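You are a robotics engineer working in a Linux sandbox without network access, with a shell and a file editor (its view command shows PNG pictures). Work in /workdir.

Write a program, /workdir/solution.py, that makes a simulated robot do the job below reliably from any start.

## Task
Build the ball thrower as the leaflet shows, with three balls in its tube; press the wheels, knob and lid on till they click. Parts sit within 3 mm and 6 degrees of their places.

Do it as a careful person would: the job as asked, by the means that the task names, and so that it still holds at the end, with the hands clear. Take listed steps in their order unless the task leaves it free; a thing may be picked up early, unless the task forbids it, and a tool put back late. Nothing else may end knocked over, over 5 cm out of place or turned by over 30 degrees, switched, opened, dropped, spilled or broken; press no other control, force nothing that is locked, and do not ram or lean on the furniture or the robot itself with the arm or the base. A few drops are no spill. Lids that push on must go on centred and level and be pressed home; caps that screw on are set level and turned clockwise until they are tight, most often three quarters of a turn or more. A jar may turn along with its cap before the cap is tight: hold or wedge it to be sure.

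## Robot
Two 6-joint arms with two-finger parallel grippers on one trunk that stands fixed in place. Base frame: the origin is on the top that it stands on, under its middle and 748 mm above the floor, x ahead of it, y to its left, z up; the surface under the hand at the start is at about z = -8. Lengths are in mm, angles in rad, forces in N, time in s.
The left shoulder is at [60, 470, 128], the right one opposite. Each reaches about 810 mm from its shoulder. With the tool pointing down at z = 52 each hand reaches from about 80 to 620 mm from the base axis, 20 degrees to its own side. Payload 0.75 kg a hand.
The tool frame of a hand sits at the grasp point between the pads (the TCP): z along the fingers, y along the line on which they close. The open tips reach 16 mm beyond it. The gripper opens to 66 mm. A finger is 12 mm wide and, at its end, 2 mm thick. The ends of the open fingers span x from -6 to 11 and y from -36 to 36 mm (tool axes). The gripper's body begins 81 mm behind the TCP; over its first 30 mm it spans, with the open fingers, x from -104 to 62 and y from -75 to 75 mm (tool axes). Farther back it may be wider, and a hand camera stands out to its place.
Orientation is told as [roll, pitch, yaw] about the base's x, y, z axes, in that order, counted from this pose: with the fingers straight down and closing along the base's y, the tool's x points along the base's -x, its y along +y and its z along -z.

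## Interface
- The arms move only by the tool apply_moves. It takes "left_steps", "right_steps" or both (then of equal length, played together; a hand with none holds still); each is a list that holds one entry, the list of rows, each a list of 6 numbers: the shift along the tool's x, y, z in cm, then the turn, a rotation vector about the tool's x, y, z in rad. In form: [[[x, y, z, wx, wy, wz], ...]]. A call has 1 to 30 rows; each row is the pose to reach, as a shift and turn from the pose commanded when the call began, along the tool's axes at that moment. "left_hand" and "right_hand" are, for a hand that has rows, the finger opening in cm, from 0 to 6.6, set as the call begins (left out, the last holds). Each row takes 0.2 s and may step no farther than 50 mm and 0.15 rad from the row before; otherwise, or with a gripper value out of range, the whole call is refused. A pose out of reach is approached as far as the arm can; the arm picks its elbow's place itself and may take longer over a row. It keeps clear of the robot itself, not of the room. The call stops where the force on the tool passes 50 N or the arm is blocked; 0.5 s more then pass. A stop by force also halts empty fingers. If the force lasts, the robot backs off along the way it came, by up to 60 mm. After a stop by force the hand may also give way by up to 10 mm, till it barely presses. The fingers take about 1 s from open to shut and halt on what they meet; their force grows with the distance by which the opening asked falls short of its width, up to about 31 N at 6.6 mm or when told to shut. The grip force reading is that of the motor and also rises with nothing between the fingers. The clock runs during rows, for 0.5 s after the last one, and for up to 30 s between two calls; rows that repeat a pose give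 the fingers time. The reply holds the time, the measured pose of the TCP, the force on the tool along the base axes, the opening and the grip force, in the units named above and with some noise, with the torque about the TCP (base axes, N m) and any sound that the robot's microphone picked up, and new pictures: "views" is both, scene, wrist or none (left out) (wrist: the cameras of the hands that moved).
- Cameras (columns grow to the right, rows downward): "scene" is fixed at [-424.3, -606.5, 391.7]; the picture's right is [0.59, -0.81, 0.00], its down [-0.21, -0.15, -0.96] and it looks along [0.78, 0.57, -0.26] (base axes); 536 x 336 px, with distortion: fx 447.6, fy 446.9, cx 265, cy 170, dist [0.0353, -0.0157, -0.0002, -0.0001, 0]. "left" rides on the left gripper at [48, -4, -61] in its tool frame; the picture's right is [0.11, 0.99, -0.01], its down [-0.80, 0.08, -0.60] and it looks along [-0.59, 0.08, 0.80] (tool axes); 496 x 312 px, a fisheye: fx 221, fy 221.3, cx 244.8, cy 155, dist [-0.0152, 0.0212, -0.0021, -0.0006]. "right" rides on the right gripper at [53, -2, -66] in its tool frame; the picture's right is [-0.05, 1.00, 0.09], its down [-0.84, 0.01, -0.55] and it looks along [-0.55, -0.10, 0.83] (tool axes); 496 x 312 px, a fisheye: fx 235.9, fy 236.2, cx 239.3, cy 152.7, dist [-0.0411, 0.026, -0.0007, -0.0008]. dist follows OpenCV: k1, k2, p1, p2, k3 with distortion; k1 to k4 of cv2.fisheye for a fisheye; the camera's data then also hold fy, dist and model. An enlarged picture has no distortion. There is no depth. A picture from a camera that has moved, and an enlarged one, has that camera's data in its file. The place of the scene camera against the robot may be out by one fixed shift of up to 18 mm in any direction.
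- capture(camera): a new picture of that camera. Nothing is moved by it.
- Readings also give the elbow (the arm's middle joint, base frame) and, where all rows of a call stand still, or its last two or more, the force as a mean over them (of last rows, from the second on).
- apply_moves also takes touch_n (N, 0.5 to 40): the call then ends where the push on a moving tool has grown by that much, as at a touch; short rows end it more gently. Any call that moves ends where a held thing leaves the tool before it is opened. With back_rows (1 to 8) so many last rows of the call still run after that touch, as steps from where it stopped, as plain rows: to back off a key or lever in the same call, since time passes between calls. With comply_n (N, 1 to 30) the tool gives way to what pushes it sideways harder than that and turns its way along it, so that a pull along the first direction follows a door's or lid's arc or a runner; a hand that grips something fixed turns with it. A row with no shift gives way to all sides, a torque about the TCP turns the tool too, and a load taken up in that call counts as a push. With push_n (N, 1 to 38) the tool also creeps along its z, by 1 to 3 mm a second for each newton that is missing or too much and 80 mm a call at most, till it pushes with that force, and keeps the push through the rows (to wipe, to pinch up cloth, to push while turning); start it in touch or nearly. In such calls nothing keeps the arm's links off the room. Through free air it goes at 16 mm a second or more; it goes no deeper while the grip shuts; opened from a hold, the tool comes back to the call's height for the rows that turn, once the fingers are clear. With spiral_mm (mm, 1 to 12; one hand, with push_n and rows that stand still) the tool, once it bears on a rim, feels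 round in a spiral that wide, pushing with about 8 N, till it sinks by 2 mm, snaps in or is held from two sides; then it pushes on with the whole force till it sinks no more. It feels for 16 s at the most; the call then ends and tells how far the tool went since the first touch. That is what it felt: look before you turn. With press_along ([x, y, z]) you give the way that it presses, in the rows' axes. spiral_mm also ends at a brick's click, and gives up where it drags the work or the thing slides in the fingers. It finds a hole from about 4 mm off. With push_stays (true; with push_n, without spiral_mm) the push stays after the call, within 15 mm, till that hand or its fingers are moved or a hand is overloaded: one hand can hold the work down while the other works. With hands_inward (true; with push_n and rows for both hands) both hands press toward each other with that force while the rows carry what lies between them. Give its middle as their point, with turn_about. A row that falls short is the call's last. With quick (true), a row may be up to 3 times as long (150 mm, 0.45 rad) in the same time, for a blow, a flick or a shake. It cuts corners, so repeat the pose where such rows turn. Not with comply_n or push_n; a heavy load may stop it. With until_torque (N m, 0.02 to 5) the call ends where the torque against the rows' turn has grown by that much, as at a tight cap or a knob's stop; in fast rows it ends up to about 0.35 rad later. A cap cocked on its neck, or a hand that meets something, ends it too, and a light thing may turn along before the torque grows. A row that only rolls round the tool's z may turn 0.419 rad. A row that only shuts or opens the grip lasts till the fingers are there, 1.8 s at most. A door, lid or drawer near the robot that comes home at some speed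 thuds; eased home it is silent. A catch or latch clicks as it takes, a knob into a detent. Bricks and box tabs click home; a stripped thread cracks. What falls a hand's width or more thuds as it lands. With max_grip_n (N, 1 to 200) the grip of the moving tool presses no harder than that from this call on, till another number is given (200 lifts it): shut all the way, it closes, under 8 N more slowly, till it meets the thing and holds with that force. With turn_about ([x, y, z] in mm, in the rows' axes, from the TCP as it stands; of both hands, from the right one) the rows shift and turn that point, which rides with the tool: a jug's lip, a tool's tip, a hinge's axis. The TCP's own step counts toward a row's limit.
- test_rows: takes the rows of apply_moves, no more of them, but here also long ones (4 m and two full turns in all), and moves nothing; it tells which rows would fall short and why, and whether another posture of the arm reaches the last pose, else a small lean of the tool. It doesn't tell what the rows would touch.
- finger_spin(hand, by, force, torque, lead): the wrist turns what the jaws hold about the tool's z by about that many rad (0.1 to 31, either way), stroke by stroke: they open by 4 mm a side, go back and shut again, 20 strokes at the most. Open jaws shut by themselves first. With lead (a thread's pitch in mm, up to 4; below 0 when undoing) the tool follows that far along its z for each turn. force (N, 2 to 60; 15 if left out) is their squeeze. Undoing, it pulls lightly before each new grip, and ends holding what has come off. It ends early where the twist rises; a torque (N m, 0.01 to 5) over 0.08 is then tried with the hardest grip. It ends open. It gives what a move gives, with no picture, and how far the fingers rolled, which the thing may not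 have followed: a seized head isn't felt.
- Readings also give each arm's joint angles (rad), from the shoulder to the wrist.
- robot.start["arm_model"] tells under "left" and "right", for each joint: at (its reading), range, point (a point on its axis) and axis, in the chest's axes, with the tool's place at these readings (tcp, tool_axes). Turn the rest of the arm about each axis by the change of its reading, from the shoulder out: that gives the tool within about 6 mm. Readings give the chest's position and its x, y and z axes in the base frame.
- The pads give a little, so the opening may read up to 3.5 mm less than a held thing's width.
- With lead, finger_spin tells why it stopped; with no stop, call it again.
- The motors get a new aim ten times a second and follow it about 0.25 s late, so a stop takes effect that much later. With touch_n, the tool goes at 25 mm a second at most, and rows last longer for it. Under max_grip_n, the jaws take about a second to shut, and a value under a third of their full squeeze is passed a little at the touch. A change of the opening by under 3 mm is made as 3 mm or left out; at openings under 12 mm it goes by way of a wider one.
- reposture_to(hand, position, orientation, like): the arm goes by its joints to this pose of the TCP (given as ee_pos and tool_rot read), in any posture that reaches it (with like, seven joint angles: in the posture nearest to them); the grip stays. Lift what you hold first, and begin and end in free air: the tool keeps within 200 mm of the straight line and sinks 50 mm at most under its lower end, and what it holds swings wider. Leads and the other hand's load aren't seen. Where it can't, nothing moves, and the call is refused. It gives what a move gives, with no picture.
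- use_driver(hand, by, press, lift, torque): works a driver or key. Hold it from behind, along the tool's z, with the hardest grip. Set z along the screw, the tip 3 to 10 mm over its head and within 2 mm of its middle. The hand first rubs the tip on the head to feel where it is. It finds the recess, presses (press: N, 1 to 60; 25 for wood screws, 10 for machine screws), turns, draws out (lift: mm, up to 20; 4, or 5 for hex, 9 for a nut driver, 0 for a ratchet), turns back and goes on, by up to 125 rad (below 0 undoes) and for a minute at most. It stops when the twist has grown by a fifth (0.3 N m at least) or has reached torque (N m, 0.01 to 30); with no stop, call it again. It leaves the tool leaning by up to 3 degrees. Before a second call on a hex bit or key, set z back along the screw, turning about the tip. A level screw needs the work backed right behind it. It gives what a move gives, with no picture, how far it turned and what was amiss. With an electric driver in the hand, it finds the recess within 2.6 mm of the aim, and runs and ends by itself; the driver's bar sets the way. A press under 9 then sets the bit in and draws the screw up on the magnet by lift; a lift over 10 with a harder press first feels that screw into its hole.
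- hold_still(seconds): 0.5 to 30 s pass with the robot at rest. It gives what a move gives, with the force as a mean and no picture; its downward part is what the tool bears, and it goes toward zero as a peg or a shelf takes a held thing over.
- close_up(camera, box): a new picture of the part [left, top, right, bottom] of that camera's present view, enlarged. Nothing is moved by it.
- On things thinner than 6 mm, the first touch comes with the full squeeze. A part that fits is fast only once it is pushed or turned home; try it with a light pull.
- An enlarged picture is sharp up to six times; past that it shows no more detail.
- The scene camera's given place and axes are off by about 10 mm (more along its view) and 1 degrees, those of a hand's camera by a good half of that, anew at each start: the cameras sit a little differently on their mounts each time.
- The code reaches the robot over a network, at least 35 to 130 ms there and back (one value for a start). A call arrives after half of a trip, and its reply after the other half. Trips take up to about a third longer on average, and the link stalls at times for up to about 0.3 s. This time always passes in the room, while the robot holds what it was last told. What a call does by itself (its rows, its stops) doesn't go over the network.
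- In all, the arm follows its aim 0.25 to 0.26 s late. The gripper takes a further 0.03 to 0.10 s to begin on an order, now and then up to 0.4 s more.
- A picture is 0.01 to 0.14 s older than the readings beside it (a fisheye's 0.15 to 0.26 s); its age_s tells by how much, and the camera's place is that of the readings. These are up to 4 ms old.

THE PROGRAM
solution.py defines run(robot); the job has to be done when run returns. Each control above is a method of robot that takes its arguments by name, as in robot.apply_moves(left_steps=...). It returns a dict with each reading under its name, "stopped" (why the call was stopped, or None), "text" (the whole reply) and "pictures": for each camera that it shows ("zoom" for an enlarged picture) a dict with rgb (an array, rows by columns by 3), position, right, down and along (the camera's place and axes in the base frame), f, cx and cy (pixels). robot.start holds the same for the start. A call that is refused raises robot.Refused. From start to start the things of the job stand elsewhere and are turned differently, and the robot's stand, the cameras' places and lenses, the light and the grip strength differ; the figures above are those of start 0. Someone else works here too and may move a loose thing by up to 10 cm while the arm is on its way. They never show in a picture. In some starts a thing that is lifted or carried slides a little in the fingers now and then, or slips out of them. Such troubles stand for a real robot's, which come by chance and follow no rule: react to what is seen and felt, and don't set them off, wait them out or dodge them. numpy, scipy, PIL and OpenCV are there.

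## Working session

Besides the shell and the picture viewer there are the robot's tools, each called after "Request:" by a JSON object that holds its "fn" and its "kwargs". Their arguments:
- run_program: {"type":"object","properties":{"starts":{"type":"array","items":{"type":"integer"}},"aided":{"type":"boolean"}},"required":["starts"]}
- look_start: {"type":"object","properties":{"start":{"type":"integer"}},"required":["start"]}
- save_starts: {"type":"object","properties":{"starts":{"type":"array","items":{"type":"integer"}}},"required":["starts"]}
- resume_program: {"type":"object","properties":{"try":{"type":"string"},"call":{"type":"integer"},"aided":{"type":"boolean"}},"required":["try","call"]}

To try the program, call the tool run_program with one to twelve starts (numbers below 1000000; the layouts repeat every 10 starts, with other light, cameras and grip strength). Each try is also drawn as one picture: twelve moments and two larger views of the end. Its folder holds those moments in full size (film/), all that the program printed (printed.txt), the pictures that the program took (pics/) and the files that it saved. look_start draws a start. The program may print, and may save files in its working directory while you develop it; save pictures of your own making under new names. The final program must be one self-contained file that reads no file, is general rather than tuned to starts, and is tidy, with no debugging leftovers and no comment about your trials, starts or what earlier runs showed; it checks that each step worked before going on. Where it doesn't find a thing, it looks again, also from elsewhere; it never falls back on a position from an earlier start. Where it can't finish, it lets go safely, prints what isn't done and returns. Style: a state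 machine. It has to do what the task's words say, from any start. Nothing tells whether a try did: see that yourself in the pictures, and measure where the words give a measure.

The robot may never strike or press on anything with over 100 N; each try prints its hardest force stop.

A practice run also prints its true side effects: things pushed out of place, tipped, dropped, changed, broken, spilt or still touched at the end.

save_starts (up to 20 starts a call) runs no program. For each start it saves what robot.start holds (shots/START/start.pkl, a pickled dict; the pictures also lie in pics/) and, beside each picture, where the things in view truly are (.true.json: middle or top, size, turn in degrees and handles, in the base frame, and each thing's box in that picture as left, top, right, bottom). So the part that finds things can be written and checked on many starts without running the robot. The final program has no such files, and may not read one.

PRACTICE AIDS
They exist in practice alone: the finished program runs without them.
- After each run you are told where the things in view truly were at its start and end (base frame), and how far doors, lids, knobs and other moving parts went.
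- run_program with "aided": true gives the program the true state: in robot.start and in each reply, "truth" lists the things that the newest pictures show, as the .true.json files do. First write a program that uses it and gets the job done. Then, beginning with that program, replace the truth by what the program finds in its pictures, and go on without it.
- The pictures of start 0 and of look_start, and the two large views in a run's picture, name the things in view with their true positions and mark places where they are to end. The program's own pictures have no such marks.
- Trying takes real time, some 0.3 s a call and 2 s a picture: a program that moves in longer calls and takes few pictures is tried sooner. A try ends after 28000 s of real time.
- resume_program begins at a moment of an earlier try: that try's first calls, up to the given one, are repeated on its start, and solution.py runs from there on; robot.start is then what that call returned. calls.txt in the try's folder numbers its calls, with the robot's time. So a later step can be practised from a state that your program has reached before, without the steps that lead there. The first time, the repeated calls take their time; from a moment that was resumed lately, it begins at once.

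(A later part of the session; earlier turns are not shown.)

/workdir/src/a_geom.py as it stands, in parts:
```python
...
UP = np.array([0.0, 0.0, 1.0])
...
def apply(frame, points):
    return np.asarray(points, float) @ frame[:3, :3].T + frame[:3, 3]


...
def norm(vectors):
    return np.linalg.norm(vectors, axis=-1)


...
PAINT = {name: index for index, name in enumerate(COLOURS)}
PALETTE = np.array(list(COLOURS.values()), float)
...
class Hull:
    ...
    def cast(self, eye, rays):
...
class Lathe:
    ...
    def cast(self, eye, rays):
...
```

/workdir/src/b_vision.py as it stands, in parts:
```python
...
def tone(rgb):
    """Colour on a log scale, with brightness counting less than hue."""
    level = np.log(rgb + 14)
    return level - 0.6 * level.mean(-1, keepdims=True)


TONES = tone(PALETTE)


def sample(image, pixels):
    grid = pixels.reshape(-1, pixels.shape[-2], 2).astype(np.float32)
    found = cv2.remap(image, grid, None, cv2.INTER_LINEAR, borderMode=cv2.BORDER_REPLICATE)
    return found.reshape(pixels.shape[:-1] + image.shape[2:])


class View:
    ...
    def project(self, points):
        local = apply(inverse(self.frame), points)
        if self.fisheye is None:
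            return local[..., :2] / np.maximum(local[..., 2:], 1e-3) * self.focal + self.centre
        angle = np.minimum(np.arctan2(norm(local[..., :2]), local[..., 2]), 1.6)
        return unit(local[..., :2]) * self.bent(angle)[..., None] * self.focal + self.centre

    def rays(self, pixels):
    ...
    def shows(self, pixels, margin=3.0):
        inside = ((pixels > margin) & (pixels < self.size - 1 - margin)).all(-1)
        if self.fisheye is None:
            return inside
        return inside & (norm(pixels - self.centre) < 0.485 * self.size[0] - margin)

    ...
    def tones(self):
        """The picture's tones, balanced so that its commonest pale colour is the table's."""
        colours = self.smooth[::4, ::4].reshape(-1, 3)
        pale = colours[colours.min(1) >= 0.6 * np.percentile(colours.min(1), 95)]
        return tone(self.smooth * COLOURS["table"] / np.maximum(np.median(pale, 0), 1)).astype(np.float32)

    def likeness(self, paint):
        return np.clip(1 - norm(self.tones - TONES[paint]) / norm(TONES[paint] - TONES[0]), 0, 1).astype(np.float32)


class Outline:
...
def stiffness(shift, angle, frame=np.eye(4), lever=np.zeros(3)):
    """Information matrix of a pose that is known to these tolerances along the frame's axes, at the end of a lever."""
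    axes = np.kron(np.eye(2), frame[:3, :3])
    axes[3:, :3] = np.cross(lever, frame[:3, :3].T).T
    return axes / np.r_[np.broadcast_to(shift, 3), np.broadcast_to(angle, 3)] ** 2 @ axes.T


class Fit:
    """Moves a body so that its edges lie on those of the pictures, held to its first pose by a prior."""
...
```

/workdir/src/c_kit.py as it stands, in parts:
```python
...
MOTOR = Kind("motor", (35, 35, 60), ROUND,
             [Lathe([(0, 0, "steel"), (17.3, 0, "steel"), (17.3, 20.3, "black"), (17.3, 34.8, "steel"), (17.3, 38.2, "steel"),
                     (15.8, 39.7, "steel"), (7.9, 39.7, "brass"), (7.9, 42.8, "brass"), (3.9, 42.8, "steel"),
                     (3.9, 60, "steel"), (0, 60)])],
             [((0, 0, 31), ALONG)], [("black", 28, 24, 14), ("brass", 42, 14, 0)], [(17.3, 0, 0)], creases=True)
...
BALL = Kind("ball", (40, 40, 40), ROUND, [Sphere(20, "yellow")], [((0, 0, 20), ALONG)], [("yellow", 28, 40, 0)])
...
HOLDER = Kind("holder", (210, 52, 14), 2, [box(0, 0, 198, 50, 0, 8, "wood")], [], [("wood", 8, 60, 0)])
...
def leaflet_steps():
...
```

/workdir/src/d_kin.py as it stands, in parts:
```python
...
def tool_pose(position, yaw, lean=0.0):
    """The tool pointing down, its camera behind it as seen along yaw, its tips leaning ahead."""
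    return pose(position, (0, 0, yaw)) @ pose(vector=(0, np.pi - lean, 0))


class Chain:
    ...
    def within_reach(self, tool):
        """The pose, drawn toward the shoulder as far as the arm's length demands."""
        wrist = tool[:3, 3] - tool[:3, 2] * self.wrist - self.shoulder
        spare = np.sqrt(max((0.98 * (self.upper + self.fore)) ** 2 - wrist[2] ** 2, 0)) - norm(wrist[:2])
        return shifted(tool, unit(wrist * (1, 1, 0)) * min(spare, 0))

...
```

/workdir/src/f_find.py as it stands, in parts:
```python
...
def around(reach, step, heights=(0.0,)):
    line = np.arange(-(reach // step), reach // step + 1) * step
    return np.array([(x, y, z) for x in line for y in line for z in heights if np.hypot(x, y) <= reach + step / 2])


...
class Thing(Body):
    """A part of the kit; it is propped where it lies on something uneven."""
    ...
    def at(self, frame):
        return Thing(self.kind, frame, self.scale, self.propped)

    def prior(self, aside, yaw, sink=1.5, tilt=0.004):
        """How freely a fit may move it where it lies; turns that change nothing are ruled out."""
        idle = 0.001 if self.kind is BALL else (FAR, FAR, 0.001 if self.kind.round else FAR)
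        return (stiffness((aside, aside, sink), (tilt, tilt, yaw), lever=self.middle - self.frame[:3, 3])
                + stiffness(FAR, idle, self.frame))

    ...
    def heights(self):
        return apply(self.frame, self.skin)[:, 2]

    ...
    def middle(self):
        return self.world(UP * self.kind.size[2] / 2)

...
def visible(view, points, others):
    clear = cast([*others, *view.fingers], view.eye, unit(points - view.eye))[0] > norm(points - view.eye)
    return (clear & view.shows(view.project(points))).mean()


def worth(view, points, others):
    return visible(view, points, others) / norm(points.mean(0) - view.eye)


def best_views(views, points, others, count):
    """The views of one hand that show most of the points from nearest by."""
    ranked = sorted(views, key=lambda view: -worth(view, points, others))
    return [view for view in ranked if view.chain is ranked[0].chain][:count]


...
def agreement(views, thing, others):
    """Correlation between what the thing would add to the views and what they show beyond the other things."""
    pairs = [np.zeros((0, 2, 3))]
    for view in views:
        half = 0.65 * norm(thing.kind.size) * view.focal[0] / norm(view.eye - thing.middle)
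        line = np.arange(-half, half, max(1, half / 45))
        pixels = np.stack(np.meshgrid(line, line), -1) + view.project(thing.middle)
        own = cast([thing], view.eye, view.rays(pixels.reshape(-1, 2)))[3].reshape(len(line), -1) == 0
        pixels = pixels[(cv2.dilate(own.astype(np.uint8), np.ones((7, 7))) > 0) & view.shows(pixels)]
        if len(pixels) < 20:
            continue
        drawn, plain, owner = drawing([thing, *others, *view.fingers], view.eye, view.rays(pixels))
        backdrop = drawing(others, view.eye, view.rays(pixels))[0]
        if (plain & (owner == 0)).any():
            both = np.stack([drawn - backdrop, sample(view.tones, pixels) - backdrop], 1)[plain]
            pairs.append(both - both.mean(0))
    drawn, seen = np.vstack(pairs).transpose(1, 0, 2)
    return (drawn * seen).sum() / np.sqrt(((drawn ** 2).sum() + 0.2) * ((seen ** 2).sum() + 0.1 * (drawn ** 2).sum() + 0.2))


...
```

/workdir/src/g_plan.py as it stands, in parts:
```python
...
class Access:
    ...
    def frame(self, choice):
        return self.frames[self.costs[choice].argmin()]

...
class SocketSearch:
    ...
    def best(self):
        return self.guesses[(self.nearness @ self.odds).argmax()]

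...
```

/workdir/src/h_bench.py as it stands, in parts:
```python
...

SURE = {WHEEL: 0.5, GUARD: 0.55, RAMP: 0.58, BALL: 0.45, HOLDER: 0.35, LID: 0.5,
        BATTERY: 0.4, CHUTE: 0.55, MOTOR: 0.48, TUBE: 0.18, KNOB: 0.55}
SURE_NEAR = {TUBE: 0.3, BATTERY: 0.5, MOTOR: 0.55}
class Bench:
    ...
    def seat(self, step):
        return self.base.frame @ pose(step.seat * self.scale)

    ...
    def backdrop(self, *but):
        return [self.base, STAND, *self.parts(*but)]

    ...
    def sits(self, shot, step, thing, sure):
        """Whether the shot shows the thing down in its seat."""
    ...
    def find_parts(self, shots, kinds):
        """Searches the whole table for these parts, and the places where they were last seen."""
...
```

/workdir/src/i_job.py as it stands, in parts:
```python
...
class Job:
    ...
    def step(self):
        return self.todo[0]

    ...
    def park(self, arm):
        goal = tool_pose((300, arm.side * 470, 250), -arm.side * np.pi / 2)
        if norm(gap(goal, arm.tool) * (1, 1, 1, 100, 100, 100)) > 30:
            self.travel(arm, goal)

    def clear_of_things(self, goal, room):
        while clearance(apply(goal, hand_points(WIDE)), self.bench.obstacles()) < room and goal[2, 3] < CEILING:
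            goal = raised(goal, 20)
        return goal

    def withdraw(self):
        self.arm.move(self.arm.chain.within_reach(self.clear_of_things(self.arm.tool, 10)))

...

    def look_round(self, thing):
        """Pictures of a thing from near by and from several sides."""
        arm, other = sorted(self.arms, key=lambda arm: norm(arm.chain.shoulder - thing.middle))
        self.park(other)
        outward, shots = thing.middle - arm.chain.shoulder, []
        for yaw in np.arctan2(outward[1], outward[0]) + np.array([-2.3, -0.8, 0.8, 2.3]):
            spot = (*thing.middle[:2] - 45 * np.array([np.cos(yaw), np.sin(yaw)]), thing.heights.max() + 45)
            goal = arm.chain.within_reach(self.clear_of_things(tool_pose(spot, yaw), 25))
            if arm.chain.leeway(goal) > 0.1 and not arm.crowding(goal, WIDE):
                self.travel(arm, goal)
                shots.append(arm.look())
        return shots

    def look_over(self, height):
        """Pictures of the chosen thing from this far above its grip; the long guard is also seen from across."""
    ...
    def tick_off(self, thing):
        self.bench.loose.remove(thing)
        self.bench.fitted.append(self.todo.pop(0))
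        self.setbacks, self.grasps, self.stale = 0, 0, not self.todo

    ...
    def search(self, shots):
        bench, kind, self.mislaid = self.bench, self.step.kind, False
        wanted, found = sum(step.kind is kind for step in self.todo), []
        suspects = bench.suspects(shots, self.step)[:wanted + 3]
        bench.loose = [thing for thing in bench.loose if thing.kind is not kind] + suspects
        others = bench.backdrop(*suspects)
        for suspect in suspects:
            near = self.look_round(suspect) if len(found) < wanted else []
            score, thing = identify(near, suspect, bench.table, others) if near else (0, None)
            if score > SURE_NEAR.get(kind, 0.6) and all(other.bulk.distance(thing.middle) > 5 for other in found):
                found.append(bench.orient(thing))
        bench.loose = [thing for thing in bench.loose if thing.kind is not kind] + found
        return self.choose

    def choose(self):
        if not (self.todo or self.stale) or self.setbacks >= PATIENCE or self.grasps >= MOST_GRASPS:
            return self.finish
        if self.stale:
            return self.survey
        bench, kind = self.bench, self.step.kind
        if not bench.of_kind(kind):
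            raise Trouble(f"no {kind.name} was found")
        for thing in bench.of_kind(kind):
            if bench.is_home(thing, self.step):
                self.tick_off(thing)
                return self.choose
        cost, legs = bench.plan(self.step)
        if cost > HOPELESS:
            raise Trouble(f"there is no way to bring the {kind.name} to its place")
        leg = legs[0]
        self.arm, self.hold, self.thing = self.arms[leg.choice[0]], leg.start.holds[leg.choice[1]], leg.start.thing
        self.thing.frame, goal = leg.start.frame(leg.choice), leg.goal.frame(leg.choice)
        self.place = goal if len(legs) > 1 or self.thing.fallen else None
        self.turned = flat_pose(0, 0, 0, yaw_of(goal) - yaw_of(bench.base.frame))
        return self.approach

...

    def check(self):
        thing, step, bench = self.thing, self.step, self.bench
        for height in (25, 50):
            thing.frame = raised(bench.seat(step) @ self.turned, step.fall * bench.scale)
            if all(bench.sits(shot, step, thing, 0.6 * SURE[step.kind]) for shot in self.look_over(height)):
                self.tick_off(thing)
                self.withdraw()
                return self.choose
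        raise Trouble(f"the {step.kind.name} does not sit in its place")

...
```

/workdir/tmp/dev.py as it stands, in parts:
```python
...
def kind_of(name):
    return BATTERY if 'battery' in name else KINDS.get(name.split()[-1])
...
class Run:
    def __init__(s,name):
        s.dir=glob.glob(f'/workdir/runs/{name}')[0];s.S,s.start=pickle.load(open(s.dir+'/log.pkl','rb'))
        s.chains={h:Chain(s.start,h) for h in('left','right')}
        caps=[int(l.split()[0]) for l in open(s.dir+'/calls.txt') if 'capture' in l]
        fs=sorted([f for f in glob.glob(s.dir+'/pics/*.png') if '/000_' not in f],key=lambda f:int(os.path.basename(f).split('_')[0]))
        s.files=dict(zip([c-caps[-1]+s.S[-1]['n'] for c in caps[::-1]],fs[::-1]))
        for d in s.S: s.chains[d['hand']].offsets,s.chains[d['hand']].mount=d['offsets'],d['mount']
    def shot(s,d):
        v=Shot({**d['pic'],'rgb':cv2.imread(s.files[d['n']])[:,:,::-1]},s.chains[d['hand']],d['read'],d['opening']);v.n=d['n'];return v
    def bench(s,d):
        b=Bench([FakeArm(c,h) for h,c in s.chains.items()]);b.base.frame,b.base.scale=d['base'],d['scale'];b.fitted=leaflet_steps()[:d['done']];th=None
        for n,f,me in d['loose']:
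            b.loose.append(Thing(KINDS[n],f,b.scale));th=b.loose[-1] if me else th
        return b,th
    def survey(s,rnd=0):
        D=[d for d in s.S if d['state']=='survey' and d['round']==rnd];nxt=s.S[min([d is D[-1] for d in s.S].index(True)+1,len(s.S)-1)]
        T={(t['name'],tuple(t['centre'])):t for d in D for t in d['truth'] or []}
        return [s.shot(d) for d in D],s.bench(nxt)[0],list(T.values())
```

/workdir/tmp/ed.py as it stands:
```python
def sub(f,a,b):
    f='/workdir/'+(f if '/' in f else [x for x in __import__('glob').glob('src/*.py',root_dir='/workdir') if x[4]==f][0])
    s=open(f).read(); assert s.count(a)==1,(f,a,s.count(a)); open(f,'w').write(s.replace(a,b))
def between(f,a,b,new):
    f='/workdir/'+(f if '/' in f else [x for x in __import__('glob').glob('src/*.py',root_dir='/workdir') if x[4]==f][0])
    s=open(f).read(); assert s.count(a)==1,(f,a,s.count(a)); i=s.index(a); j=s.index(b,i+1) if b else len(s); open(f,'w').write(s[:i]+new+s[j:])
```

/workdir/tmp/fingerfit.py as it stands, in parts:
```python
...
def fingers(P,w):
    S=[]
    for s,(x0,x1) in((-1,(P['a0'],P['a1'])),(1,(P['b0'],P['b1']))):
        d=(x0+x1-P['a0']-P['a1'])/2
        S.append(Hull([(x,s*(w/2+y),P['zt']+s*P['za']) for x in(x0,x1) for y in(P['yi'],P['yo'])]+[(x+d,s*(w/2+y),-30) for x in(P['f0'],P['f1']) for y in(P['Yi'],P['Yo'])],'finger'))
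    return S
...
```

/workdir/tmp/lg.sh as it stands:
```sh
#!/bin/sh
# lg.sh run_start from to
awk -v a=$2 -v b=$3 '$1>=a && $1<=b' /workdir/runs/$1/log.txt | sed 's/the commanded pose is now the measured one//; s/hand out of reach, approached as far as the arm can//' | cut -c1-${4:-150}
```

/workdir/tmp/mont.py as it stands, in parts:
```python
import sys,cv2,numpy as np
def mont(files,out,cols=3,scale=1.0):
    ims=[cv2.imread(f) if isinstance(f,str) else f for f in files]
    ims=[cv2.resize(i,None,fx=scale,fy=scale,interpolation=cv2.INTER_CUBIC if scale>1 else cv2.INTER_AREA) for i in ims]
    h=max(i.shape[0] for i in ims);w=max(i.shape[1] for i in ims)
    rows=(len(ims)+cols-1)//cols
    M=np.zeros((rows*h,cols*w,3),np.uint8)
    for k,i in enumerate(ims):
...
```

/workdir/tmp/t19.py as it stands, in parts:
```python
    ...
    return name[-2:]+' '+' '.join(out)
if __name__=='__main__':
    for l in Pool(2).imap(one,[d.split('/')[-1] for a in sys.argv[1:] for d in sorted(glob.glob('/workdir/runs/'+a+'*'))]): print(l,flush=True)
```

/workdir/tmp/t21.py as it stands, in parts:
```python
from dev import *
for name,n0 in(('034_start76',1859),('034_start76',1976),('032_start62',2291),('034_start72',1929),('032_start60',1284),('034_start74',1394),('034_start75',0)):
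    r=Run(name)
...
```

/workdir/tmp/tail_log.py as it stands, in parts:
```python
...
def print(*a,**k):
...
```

View /workdir/tmp/m.png

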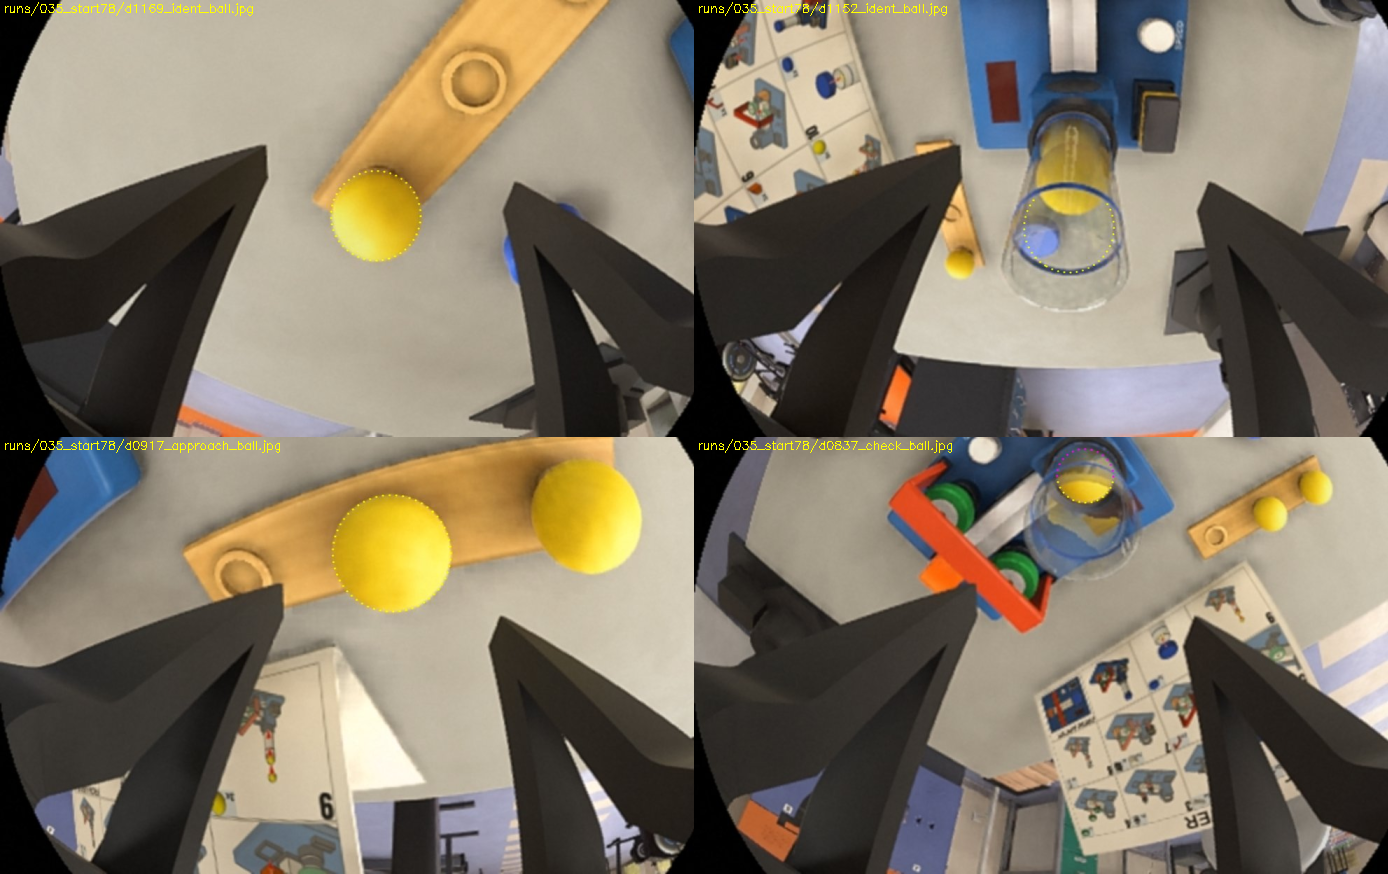

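```bash
cd /workdir/tmp && cat > t22.py <<'E'
from dev import *
from multiprocessing import Pool
def px(shot,bodies,body):
    half=0.65*norm(body.kind.size)*shot.focal[0]/norm(shot.eye-body.middle);line=np.arange(-half,half,max(1,half/30))
    P=np.stack(np.meshgrid(line,line),-1)+shot.project(body.middle)
    own=cast([body,*[b for b in bodies if b is not body],*shot.fingers],shot.eye,shot.rays(P.reshape(-1,2)))[3].reshape(len(line),-1)==0
    P=P[(cv2.erode(own.astype(np.uint8),np.ones((7,7)))>0)&shot.shows(P)]
    return sample(shot.tones,P) if len(P)>5 else np.zeros((0,3))
def one(name):
    r=Run(name);out={k:[np.zeros((0,3))] for k in('ball','holder','ramp','tube','held')}
    shots,b,T=r.survey(0)
    for t in b.loose:
        if t.kind.name in('ball','holder','ramp'):
            for s in best_views(shots,apply(t.frame,t.skin),b.backdrop(t),4): out[t.kind.name].append(px(s,b.backdrop(t),t))
    for d in r.S:
        if d['state']=='seat' and d['done'] in(10,11,12) and d['held'] is not None:
            b,th=r.bench(d)
            if th.kind is BALL: s=r.shot(d);th.frame=s.fingers[0].frame@d['held'];out['held'].append(px(s,b.backdrop(th),th))
    R=[d['round'] for d in r.S if d['state']=='survey' and d['done']==14]
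    if R:
        shots,b,T=r.survey(R[0]);b.fitted=leaflet_steps();B=b.backdrop()
        for t in B[2:]:
            if t.kind is BALL:
                for s in best_views(shots,apply(t.frame,t.skin),[x for x in B if x is not t],4): out['tube'].append(px(s,B,t))
    return name,{k:np.vstack(v) for k,v in out.items()}
if __name__=='__main__':
    D=dict(Pool(2).imap(one,[d.split('/')[-1] for a in sys.argv[1:] for d in sorted(glob.glob('/workdir/runs/'+a+'*'))]));pickle.dump(D,open('cols.pkl','wb'))
    ims=[]
    for n,o in D.items():
        im=np.full((200,200,3),255,np.uint8)
        for k,c in(('holder',(0,0,0)),('ramp',(0,0,255)),('ball',(0,200,200)),('held',(0,160,0)),('tube',(255,0,0))):
            v=o[k][np.random.permutation(len(o[k]))[:1200]];x=((v[:,0]-v[:,1]+.2)*200).astype(int).clip(0,199);y=(199-(v[:,1]-v[:,2])*100).astype(int).clip(0,199);im[y,x]=c
        for g in range(0,200,50): im[g,::4]=128;im[::4,g+40 if g<150 else 0]=128
        cv2.putText(im,n[-2:],(170,14),0,.5,(0,0,0));ims.append(im)
    mont(ims,'m.png',6)
E
time python3 t22.py 032 034 035
```

```text
real	0m25.887s
user	0m46.097s
sys	0m2.990s
```

View /workdir/tmp/m.png

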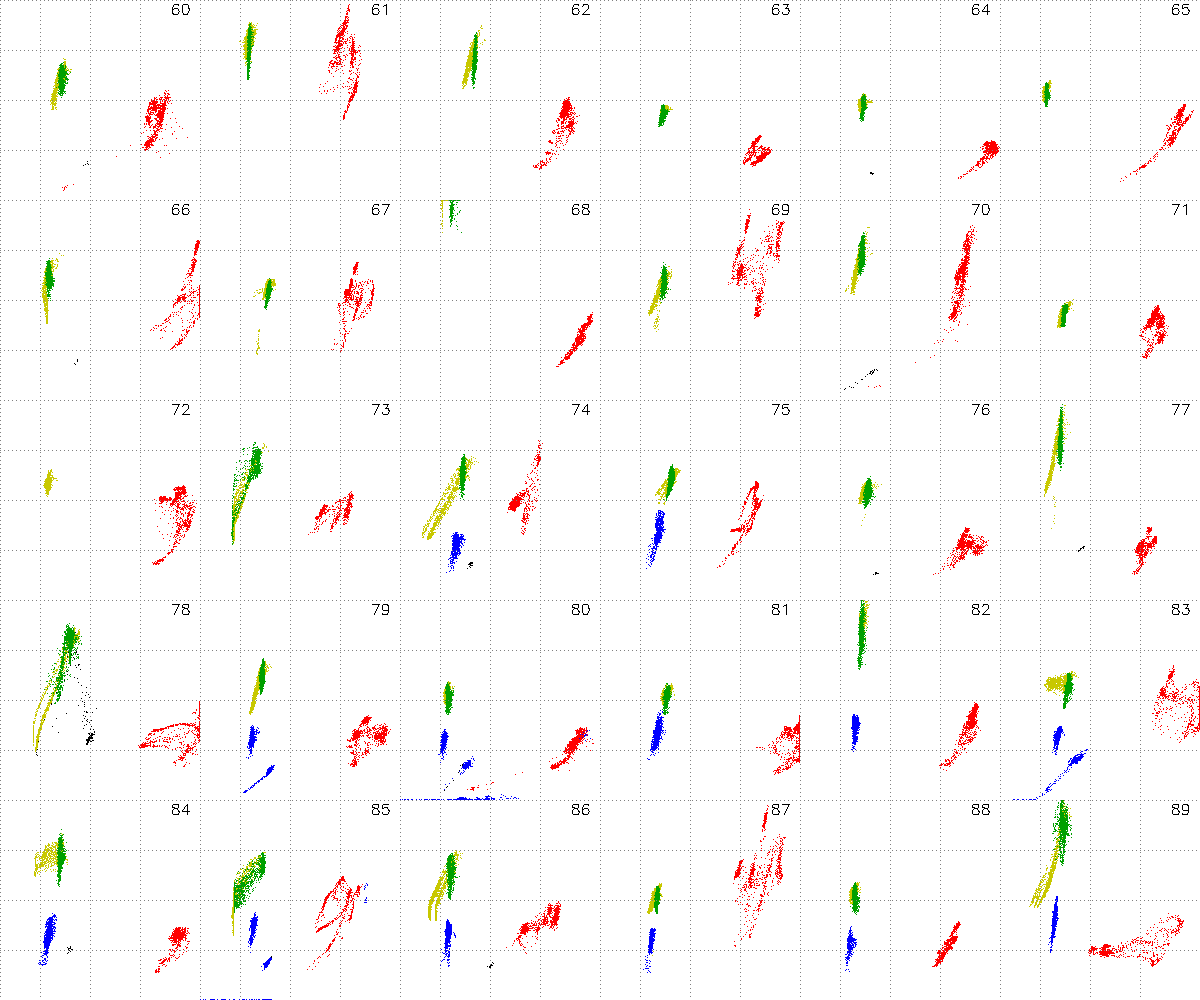

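```bash
cd /workdir/tmp && python3 - <<'E'
from ed import *
sub('b','''TONES = tone(PALETTE)

''','''TONES = tone(PALETTE)


def yellowness(tones):
    """How surely these tones are yellow, however pale or deep the light and the tube's wall make them."""
    warmth, depth = tones[..., 0] - tones[..., 1], np.maximum(tones[..., 1] - tones[..., 2], 0.15)
    return np.clip((depth - 0.15) / 0.2, 0, 1) * np.clip((0.36 - np.abs(warmth) / depth) / 0.14, 0, 1)

''')
sub('b','''    def likeness(self, paint):
''','''    def likeness(self, paint):
        if paint == PAINT["yellow"]:
            return yellowness(self.tones)
''')
sub('f','''            both = np.stack([drawn - backdrop, sample(view.tones, pixels) - backdrop], 1)[plain]
''','''            layers = np.stack([drawn, sample(view.tones, pixels), backdrop], 1)[plain]
            if thing.kind is BALL:
                layers[:] = yellowness(layers)[..., None]
            both = layers[:, :2] - layers[:, 2:]
''')
E
cat > t23.py <<'E'
# survey scores: true vs false per kind
from dev import *
import dev
from multiprocessing import Pool
def one(name):
    r=Run(name);shots,b,T=r.survey(0);b.loose=[];rec=[]
    old=dev.__dict__.setdefault('_cand',dev.candidates)
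    def cand(v,k,*a):
        for s,t in old(v,k,*a):
            d=min([norm((t.middle-x['centre'])[:2]) for x in T if kind_of(x['name']) is k],default=-1);rec.append((k.name,s,d));yield s,t
    dev.candidates=cand
    b.find_parts(shots,[HOLDER]+[s.kind for s in leaflet_steps()])
    bad=[t.kind.name for t in b.loose if t.kind is not HOLDER and min([norm((t.middle-x['centre'])[:2]) for x in T if kind_of(x['name']) is t.kind],default=0)>8]
    return name[-2:],rec,len(b.loose),bad
if __name__=='__main__':
    R=list(Pool(2).imap(one,[d.split('/')[-1] for a in sys.argv[1:] for d in sorted(glob.glob('/workdir/runs/'+a+'*'))]))
    print([(n,c,bad) for n,_,c,bad in R if c!=15 or bad])
    for k in SURE:
        tr=sorted((s,n) for n,rec,_,_ in R for kk,s,d in rec if kk==k.name and 0<=d<(8 if k is not HOLDER else 20));fa=sorted((-s,n) for n,rec,_,_ in R for kk,s,d in rec if kk==k.name and d>30)
        print(k.name,SURE[k],'true',' '.join('%.2f/%s'%x for x in tr[:4]),'med %.2f'%tr[len(tr)//2][0],'false',' '.join('%.2f/%s'%(-s,n) for s,n in fa[:3]))
E
time python3 t23.py 018 032 034 035
```

```text
Still running in the background as job /tmp/bash_jobs.1000/bbd4f777ca87 (pid 10648).
```

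```bash
cd /tmp/bash_jobs.1000/bbd4f777ca87; cat stdout stderr; cd /workdir
```

```text
[('57', 15, ['ball', 'ball', 'ball', 'lid', 'battery', 'chute', 'tube', 'knob']), ('67', 15, ['ball', 'ball', 'ball', 'lid', 'battery', 'chute', 'motor', 'tube', 'knob']), ('68', 14, []), ('76', 14, []), ('77', 15, ['ball', 'ball', 'ball', 'lid', 'battery', 'chute', 'tube', 'knob']), ('87', 15, ['ball', 'ball', 'ball', 'lid', 'battery', 'chute', 'tube', 'knob'])]
wheel 0.5 true 0.74/67 0.75/57 0.75/79 0.76/59 med 0.80 false 0.26/58 0.23/78 0.22/69
guard 0.55 true 0.68/58 0.70/89 0.72/89 0.73/77 med 0.83 false 0.39/71 0.32/87 0.27/79
ramp 0.58 true 0.68/89 0.69/50 0.71/54 0.71/80 med 0.77 false 0.58/82 0.58/75 0.56/82
ball 0.45 true 0.56/80 0.58/80 0.61/84 0.63/70 med 0.83 false 0.24/69 0.22/65 0.16/81
holder 0.35 true 0.22/68 0.24/68 0.40/61 0.43/51 med 0.66 false 0.46/72 0.46/82 0.45/58
lid 0.5 true 0.50/83 0.75/79 0.75/89 0.76/76 med 0.82 false 0.41/62 0.36/73 0.34/66
battery 0.4 true 0.54/76 0.55/80 0.56/62 0.57/86 med 0.68 false 0.49/78 0.41/73 0.41/86
chute 0.55 true 0.61/59 0.61/59 0.64/60 0.64/60 med 0.80 false 0.45/83 0.42/66 0.42/65
motor 0.48 true 0.45/76 0.50/86 0.50/66 0.51/71 med 0.71 false 0.48/64 0.47/83 0.46/81
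tube 0.18 true 0.27/89 0.29/79 0.29/46 0.30/85 med 0.35 false 0.22/69 0.17/79 0.16/59
knob 0.55 true 0.65/59 0.75/73 0.78/53 0.83/79 med 0.87 false 0.32/77 0.31/72 0.30/86

real	12m17.132s
user	24m14.265s
sys	0m3.262s
```

```bash
cd /workdir/tmp && python3 - <<'E'
from ed import *
sub('h','BALL: 0.45, HOLDER','BALL: 0.4, HOLDER')
E
cat > t24.py <<'E'
# audit margins
from dev import *
from multiprocessing import Pool
def scores(b,shots,step):
    fitted,thing=b.fitted,Thing(step.kind,b.seat(step),b.scale)
    b.fitted,points=[o for o in fitted if o is not step],apply(thing.frame,thing.skin);out=[]
    clear=[(worth(s,points,b.backdrop()),s) for s in shots if visible(s,points,b.backdrop())>0.45]
    for s in best(clear,6):
        near=b.sits(s,step,thing,-9);out.append((agreement([s],thing,b.backdrop()),near))
    b.fitted=fitted
    return out
def one(name):
    r=Run(name);out=[]
    R=sorted({(d['done'],-d['round']) for d in r.S if d['state']=='survey' and d['done']>9})
    if not R: return name
    done,rnd=R[-1];shots,b,T=r.survey(-rnd);S=leaflet_steps();b.fitted=S[:done];b.loose=[t for t in b.loose if t.kind is HOLDER]
    for st in S[:done+1]:
        if st.kind is MOTOR: continue
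        o=scores(b,shots,st)
        out.append(st.kind.name[:3]+('!' if st not in b.fitted else '')+' %.2f/%d'%(max([s for s,n in o if n],default=-1),len(o))+(str(['%.2f%s'%(s,'x'*(not n)) for s,n in o]) if len(o)>1 and max([s for s,n in o if n],default=-1)<SURE[st.kind]+.03 else ''))
    return name[-2:]+' '+' '.join(out).replace('0.','.').replace("'",'')
if __name__=='__main__':
    for l in Pool(2).imap(one,[d.split('/')[-1] for a in sys.argv[1:] for d in sorted(glob.glob('/workdir/runs/'+a+'*'))]): print(l,flush=True)
E
time python3 t24.py 035 034_start7[145]
```

```text
78 chu -1.00/0 whe .77/6 whe .78/6 ram .88/6 gua .85/6 kno .82/6 bat .82/6 tub .50/2 bal -1.00/0 bal .88/6 bal! .48/6
79 chu .79/6 whe .82/6 whe .76/6 ram .87/6 gua .84/6 kno .80/6 bat .76/6 tub -1.00/0 bal -1.00/0 bal .91/6 bal .69/5 lid .88/6
80 chu .77/1 whe .79/6 whe .79/6 ram .90/6 gua .86/6 kno .81/6 bat .79/6 tub -1.00/0 bal -1.00/0 bal .92/6 bal .68/4 lid .94/6
81 chu -1.00/0 whe .77/6 whe .77/6 ram .90/6 gua .86/6 kno .81/6 bat .76/6 tub -1.00/0 bal -1.00/0 bal .90/6 bal .75/5 lid .92/5
82 chu -1.00/0 whe .75/6 whe .79/6 ram .85/6 gua .88/6 kno .83/6 bat .75/6 tub -1.00/0 bal -1.00/0 bal .92/6 bal .87/6 lid .91/6
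83 chu .79/4 whe .81/6 whe .79/6 ram .88/6 gua .85/6 kno .80/6 bat .77/6 tub -1.00/0 bal -1.00/0 bal .90/6 bal .70/6 lid .89/6
84 chu .81/2 whe .82/6 whe .78/6 ram .88/6 gua .84/6 kno .82/6 bat .77/6 tub -1.00/0 bal -1.00/0 bal .92/6 bal .78/5 lid .89/6
85 chu -1.00/0 whe .75/6 whe .76/6 ram .86/5 gua .83/6 kno .79/6 bat .73/6 tub -1.00/0 bal -1.00/0 bal .91/6 bal .70/6 lid .80/6
86 chu -1.00/0 whe .76/6 whe .73/6 ram .88/6 gua .85/6 kno .81/6 bat .77/6 tub -1.00/0 bal -1.00/0 bal .91/6 bal .82/6 lid .90/6
87 chu -1.00/0 whe .83/6 whe .79/6 ram .89/6 gua .82/6 kno .78/6 bat .76/6 tub -1.00/0 bal -1.00/0 bal .90/6 bal .85/6 lid .89/6
88 chu .82/3 whe .82/6 whe .78/5 ram .84/6 gua .81/3 kno .80/5 bat .75/6 tub -1.00/0 bal -1.00/0 bal .90/5 bal .76/1 lid .91/3
89 chu -1.00/0 whe .75/6 whe .76/6 ram .89/6 gua .86/6 kno .77/6 bat .79/6 tub -1.00/0 bal -1.00/0 bal .88/6 bal .68/6 lid .93/6
71 chu .79/2 whe .77/6 whe .74/6 ram .84/6 gua .82/6 kno .76/6 bat .78/6 tub .49/2 bal -1.00/0 bal .92/6 bal .86/6 lid! -1.00/2[.60x, .55x]
74 chu -1.00/0 whe .78/6 whe .78/6 ram .90/6 gua .83/4 kno .79/6 bat .77/5 tub -1.00/0 bal -1.00/0 bal .92/6 bal .62/5 lid .90/6
75 chu .74/1 whe .77/6 whe .74/6 ram .83/6 gua .82/6 kno .77/6 bat .77/6 tub -1.00/0 bal -1.00/0 bal .91/6 bal .63/6 lid .89/6
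real	1m8.079s
user	2m5.260s
sys	0m1.466s
```

```bash
cd /workdir/tmp && cat > t25.py <<'E'
# ball check / hold / approach margins
from dev import *
from multiprocessing import Pool
def one(name):
    r=Run(name);S=leaflet_steps();ck=[];hd=[];ap=[];em=[];held=None
    for d in r.S:
        if d['done'] not in(10,11,12) or d['state'] in('survey','search'): continue
        b,th=r.bench(d)
        if th is None or th.kind is not BALL: continue
        s=r.shot(d)
        if d['state']=='check':
            n=b.sits(s,S[d['done']],th,-9);o='%d:%.2f%s'%(d['done']-9,agreement([s],th,b.backdrop(th)),'x'*(not n))
            if d['done']<12:
                b.fitted=S[:d['done']+1];n=b.sits(s,S[d['done']+1],th,-9);o+='(%.2f%s)'%(agreement([s],th,b.backdrop(th)),'x'*(not n))
            ck.append(o)
        if d['state']=='approach':
            Fit([s],th,th.prior(8,.1),b.backdrop(th),(14,8,4,2));ap.append(agreement([s],th,b.backdrop(th)))
        elif d['held'] is not None or held is not None:
            held=d['held'] if d['held'] is not None else held
            ball=th.at(s.fingers[0].frame@held);Fit([s],ball,stiffness(3,.001),b.backdrop(th),(12,6,3,2));(hd if d['held'] is not None else em).append(agreement([s],ball,b.backdrop(th)))
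    return (name[-2:]+' '+' '.join(ck)+' held %.2f empty %.2f appr %.2f'%(min(hd,default=9),max(em,default=-9),min(ap,default=9))).replace('0.','.')
if __name__=='__main__':
    for l in Pool(2).imap(one,[d.split('/')[-1] for a in sys.argv[1:] for d in sorted(glob.glob('/workdir/runs/'+a+'*'))]): print(l,flush=True)
E
time python3 t25.py 035 034_start7[1345]; ./lg.sh 035_start80 1930 2040 150 | grep -v "fit base"
```

```text
78 1:.48(.31) 2:.72(.36) held .81 empty .00 appr .86
79 1:.42(.36) 2:.67(.50) 3:.74 held .84 empty -.01 appr .81
80 1:.24(.56) 1:.32(.59) 2:.71(.39) 3:.75 held .85 empty .00 appr .76
81 1:.42(.33) 2:.75(.31) 3:.77 held .85 empty -.00 appr .89
82 1:.53(.33) 2:.71(.34) 3:.76 held .85 empty .00 appr .80
83 1:.47(.35) 2:.73(.40) 3:.74 held .83 empty .00 appr .84
84 1:.68(.02) 2:.73(.37) 3:.73 held .77 empty -.08 appr .69
85 1:.73(.24) 2:.61(.37) 3:.60 held .83 empty .25 appr .75
86 1:.41(.46) 2:.74(.25) 3:.79 held .83 empty -.00 appr .85
87 1:.45(.35) 2:.75(.36) 3:.79 held .86 empty .02 appr .86
88 1:.38(.43) 2:.72(.28) 3:.77 held .89 empty .00 appr .82
89 1:.41(.35) 2:.70(.40) 3:.75 held .81 empty .00 appr .73
71 1:.46(.49) 2:.72(.39) 3:.80 held .86 empty .01 appr .86
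73 1:.45(.41) 2:.53(.56) held .84 empty .33 appr .80
74 1:.43(.37) 2:.72(.42) 3:.76 held .88 empty .01 appr .83
75 1:.61(.20) 2:.60(.70) 3:.64 held .81 empty .02 appr .88
1930   fit ball [-.3 .0 -.6] [.0 .0 .0] 0.81 52 agree 0.84 [1.2 6.2 -.1] 4
1930   fit ball [-.2 .0 -.7] [.0 .1 -.0] 0.80 51 agree 0.84
1935   fit ball [-.1 -.0 .2] [.0 .0 .0] 0.80 51 agree 0.86 [2.2 6.3 .5] 3
1935   fit ball [-.0 -.0 .0] [-.0 .0 .0] 0.84 54 agree 0.86
1946   lower [.5 -.2 1.5 -5.7] entry 6.4 F .7
1946  SEATED ball tool [-.5 .4 -1.5] base [.1 .5 1.5] [-.6 -4.2 -5.7]
1948   TEXT seat ['heard: thud']
1952   fit ball [1.5 .7 .4] [.1 -.1 -.0] 1.00 15 agree 0.21
1955   fit ball [2.0 1.1 .9] [.1 -.2 -.0] 0.93 13 agree 0.16
1955 PRINT check Trouble: the ball does not sit in its place
2024 SURVEY 1.066 [301 40 -4.8] ball[377 270 26] ball[404 377 25] ball[302 134 131] holder[407 344 1.8] lid[243 283 4.6]
2024  HOME ball
2024 == ball left  lean 0.12  t 2294
2029   match [1.9 -.1 -.7 .0 .0 .0] 0.78
2032   fit ball [.3 -.0 -.4] [-.0 .0 -.0] 1.00 46 agree 0.82
real	0m23.570s
user	0m43.530s
sys	0m1.889s
```

```bash
cd /workdir/tmp && cat > t26.py <<'E'
from dev import *
ims=[]
def add(s,p,w=45):
    c=s.project(p);h=int(w*s.focal[0]/norm(s.eye-p))
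    for im in(np.clip(s.rgb,0,255).astype(np.uint8)[:,:,::-1],np.repeat((255*yellowness(s.tones)).astype(np.uint8)[...,None],3,2)):
        ims.append(cv2.resize(cv2.getRectSubPix(np.ascontiguousarray(im),(2*h,2*h),tuple(map(float,c))),(200,200),interpolation=cv2.INTER_CUBIC))
for name in('035_start80','035_start88','034_start75'):
    r=Run(name);S=leaflet_steps()
    for k in(10,11,12):
        d=[d for d in r.S if d['done']==k and d['state']=='check'][0];b,th=r.bench(d);add(r.shot(d),b.seat(S[k])[:3,3]+UP*20,60)
r=Run('035_start78');shots,b,T=r.survey(1);p=b.seat(S[11])[:3,3]
for s in sorted(shots,key=lambda s:-worth(s,p+around(20,10),[]))[:6]: add(s,p,70)
mont(ims,'m.png',6)
E
python3 t26.py
```

```text
(no output)
```

View /workdir/tmp/m.png

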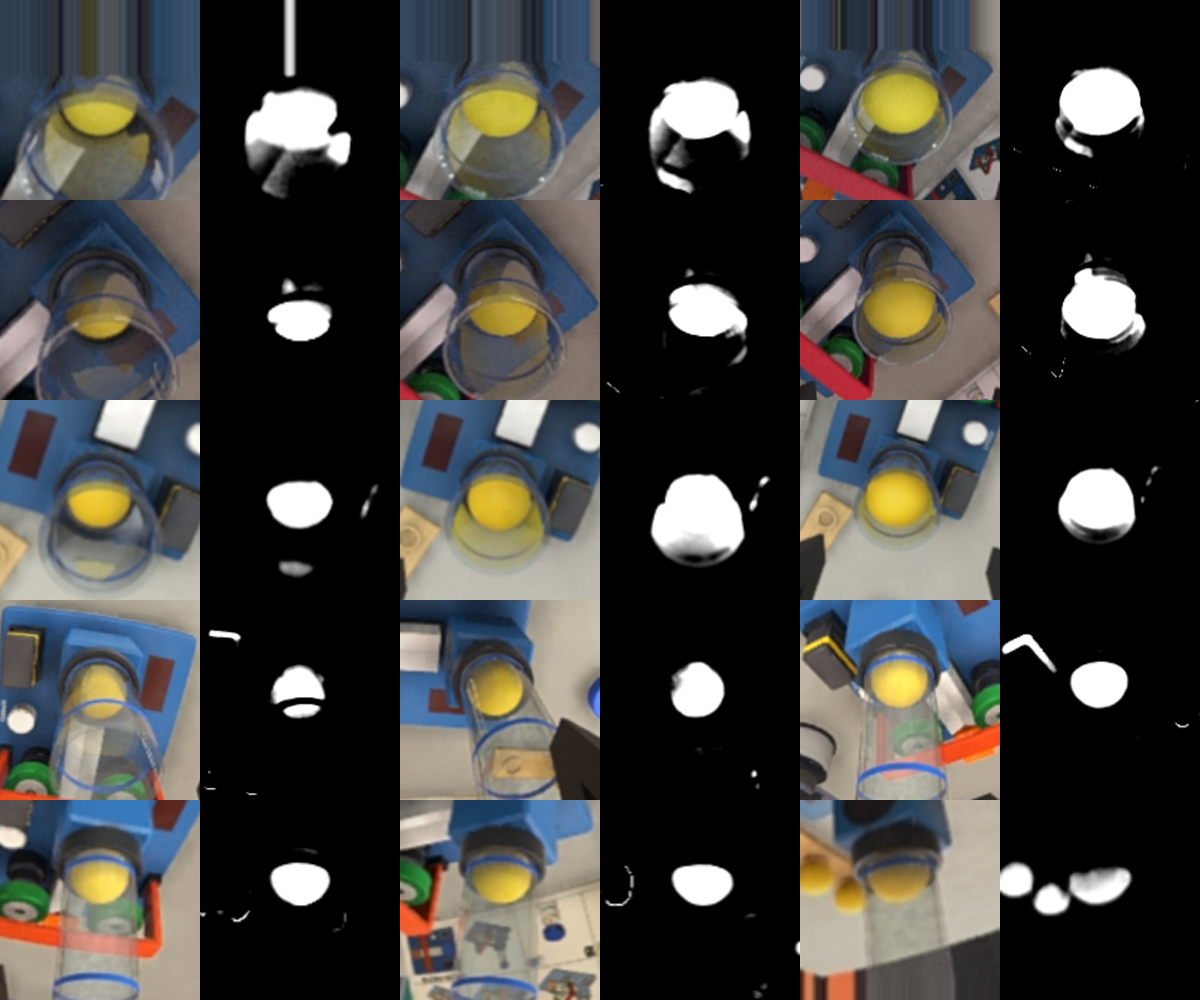

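```bash
cd /workdir/tmp && python3 - <<'E'
from ed import *
sub('h','BALL: 0.4, HOLDER','BALL: 0.45, HOLDER')
between('i','    def look_round(self, thing):','            goal = arm.chain.within_reach(self.clear_of_things(tool_pose(spot','''    def look_round(self, thing, sides=(-2.3, -0.8, 0.8, 2.3)):
        """Pictures of a thing from near by; a ball is seen more from the side, since the tube's wall mirrors it upward."""
        arm, other = sorted(self.arms, key=lambda arm: norm(arm.chain.shoulder - thing.middle))
        self.park(other)
        outward, back, shots = thing.middle - arm.chain.shoulder, 95 if thing.kind is BALL else 45, []
        for yaw in np.arctan2(outward[1], outward[0]) + np.array(sides):
            spot = (*thing.middle[:2] - back * np.array([np.cos(yaw), np.sin(yaw)]), thing.heights.max() + 45)
''')
between('i','    def check(self):','                self.tick_off(thing)\n                self.withdraw()','''    def check(self):
        thing, step, bench = self.thing, self.step, self.bench
        for height, side in ((25, 0), (50, 0.9), (75, -0.9)):
            thing.frame = bench.seat(step) @ self.turned
            shots = self.look_round(thing, [side]) if step.fall else self.look_over(height)
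            if shots and all(bench.sits(shot, step, thing, SURE[step.kind] * (1 if step.fall else 0.6)) for shot in shots):
''')
sub('i','''            if score > SURE_NEAR.get(kind, 0.6) and all(''','''            if score > sure and all(''')
sub('i','''        others = bench.backdrop(*suspects)
''','''        others, sure = bench.backdrop(*suspects), SURE_NEAR.get(kind, 0.6) * min(1, 1.2 - 0.07 * self.setbacks)
''')
E
./lg.sh 035_start83 400 800 130 | awk '/== ramp/{c++} c==2' | head -60
```

```text
493 == ramp right  lean 0.00  t 702
499   match [1.5 -.4 -1.4 -.0 .0 6.8] 0.79
502   fit ramp [.2 -.1 -.2] [-.2 1.3 .2] 1.00 78 agree 0.81 [2.8 .4 3.5] 0
519   lower [.3 -.3 1.2 -5.3] entry 34 F .3
523   fit ramp [.8 .2 -1.1] [-2.5 -2.0 -.0] 0.97 101 agree 0.76 [1.6 1.6 -1.0] 0
527   fit ramp [.2 .1 -.3] [.0 -.1 .0] 0.93 98 agree 0.85 [3.1 -.3 .9] 0
527   fit base [-2.3 .4 -.3] [-1.9 8.0 -.3] 0.80 187 
530   fit ramp [-.0 -.0 .1] [.0 -.0 .0] 0.93 98 agree 0.84 [3.3 -.1 .5] 0
530   fit base [-.6 -.0 -.2] [-3.2 8.6 -.0] 0.71 159 
541   lower [.2 .7 7.6 -1.0] entry 7.9 F 8.4
546   lower [.2 2.4 7.6 1.0] entry 7.9 F 7.6
551   lower [-.1 1.0 7.6 4.9] entry 7.9 F 8.1
556   lower [-.6 -1.4 7.4 2.8] entry 7.9 F 10.9
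560   fit ramp [.0 .0 -.0] [.1 -.0 .0] 0.87 91 agree 0.84 [2.6 -.2 .2] 1
560   fit base [.4 .3 .0] [-2.8 8.5 .7] 0.68 146 
571   lower [.8 1.4 8.0 -.5] entry 7.9 F 10.7
576   lower [-.6 -1.3 7.1 -1.6] entry 7.9 F 8.6
581   lower [.4 .6 7.8 -7.6] entry 7.9 F 13.5
586   lower [-.2 -1.6 7.4 2.3] entry 7.9 F 5.7
590   fit ramp [.0 .0 -.0] [.1 -.1 -.0] 0.92 97 agree 0.84 [2.9 -.4 .7] 0
590   fit base [-.2 -.2 -.2] [-3.0 8.5 -.9] 0.72 162 
601   lower [1.2 1.5 7.6 4.5] entry 7.9 F 10.1
606   lower [.1 -1.7 6.9 -5.1] entry 7.9 F 13.3
611   lower [1.2 1.2 7.6 -8.5] entry 7.9 F 14.2
618   lower [-.5 -2.0 -.6 -4.3] entry 7.9 F 14.5
620   fit ramp [-.1 .0 .0] [.1 -.2 .0] 0.86 72 agree 0.85 [2.7 -.5 .3] 0
620   fit base [-.7 .2 .3] [-2.1 11.5 -.1] 0.69 108 
620   work 1.0 True above -.4 [-3.5 -4.7 14.3]
620  SEATED ramp tool [3.5 -.3 .5] base [3.5 .3 -.4] [-8.9 5.5 -.7]
626   fit base [3.0 -.1 -.6] [-.4 3.7 1.9] 0.76 244  [2.8 -.5 .2] 0
626   fit ramp [.5 -.3 -.3] [-1.6 -5.2 .5] 1.00 62 agree 0.86
627 == guard right  lean 0.00  t 820
632   match [-.1 .9 -.5 -.0 -.0 -1.2] 0.91
653   lower [.0 .1 .7 1.8] entry 15.4 F .7
657   fit guard [-.7 .1 .1] [.5 -4.0 .6] 0.90 70 agree 0.87 [2.5 .7 1.0] 0
661   fit guard [-.0 .0 -.2] [.1 .2 -.5] 0.81 63 agree 0.87 [.4 -1.9 -.3] 1
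661   fit base [-.8 -.2 -.8] [3.4 3.3 -1.8] 0.83 185 
664   fit guard [.0 -.0 .1] [-.0 .1 -.4] 0.85 66 agree 0.86 [-.2 -2.1 -.2] 0
664   fit base [.2 .0 -.6] [3.9 4.1 -1.1] 0.83 187 
678   lower [.3 .5 -1.1 -.7] entry 9.7 F 11.8
680   fit guard [.0 .0 -.3] [.1 -.1 .5] 0.77 60 agree 0.86 [-.2 -1.9 -.2] 0
680   fit base [-.3 .0 -.8] [1.4 2.9 1.2] 0.79 173 
680   work 1.0 True above -.9 [-.9 -1.0 11.2]
680  SEATED guard tool [.2 .7 .9] base [-.7 -.2 -.9] [2.6 -1.1 -.4]
691   fit base [.5 -.1 -.8] [4.8 4.1 -1.1] 0.79 183  [-.2 -2.0 .1] 0
691   fit guard [-1.0 -.0 -.1] [-.0 -.1 1.0] 0.84 57 agree 0.84
691   fit base [.1 .5 -.7] [-1.1 6.5 1.6] 0.79 170 
691   fit guard [-.4 -.1 1.7] [-.0 2.0 -1.5] 0.95 89 agree 0.89
692 == knob left  lean 0.00  t 878
700   match [-.6 .4 -.9 -.0 -.0 -.0] 0.89
703   fit knob [.3 -.1 -.4] [-.0 -.2 .0] 0.96 26 agree 0.85
716   lower [.8 -1.2 -.1 1.5] entry 15.3 F 2.1
720   fit knob [-.1 .1 -.2] [.1 -.1 -.0] 0.76 26 agree -0.19 [-3.1 1.1 -.4] 0
724   fit knob [.1 -.0 -.4] [-.0 -.0 -.0] 0.86 30 agree 0.83 [-1.9 1.5 -1.4] 1
724   fit base [.7 -1.1 -.8] [-2.0 1.9 .9] 0.80 147 
727   fit knob [-.0 -.0 .1] [.0 -.0 -.0] 0.89 31 agree 0.82 [-1.5 1.9 -1.2] 0
727   fit base [.0 -.0 -.5] [-2.1 2.7 .1] 0.75 141 
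740   lower [.2 -1.1 .1 1.0] entry 10.2 F 8.0
742   fit knob [.0 .0 -.0] [.0 -.0 -.0] 0.89 31 agree 0.84 [-2.2 1.6 -1.2] 0
742   fit base [-.1 .1 -.3] [-2.8 -.5 -2.7] 0.73 125 
```

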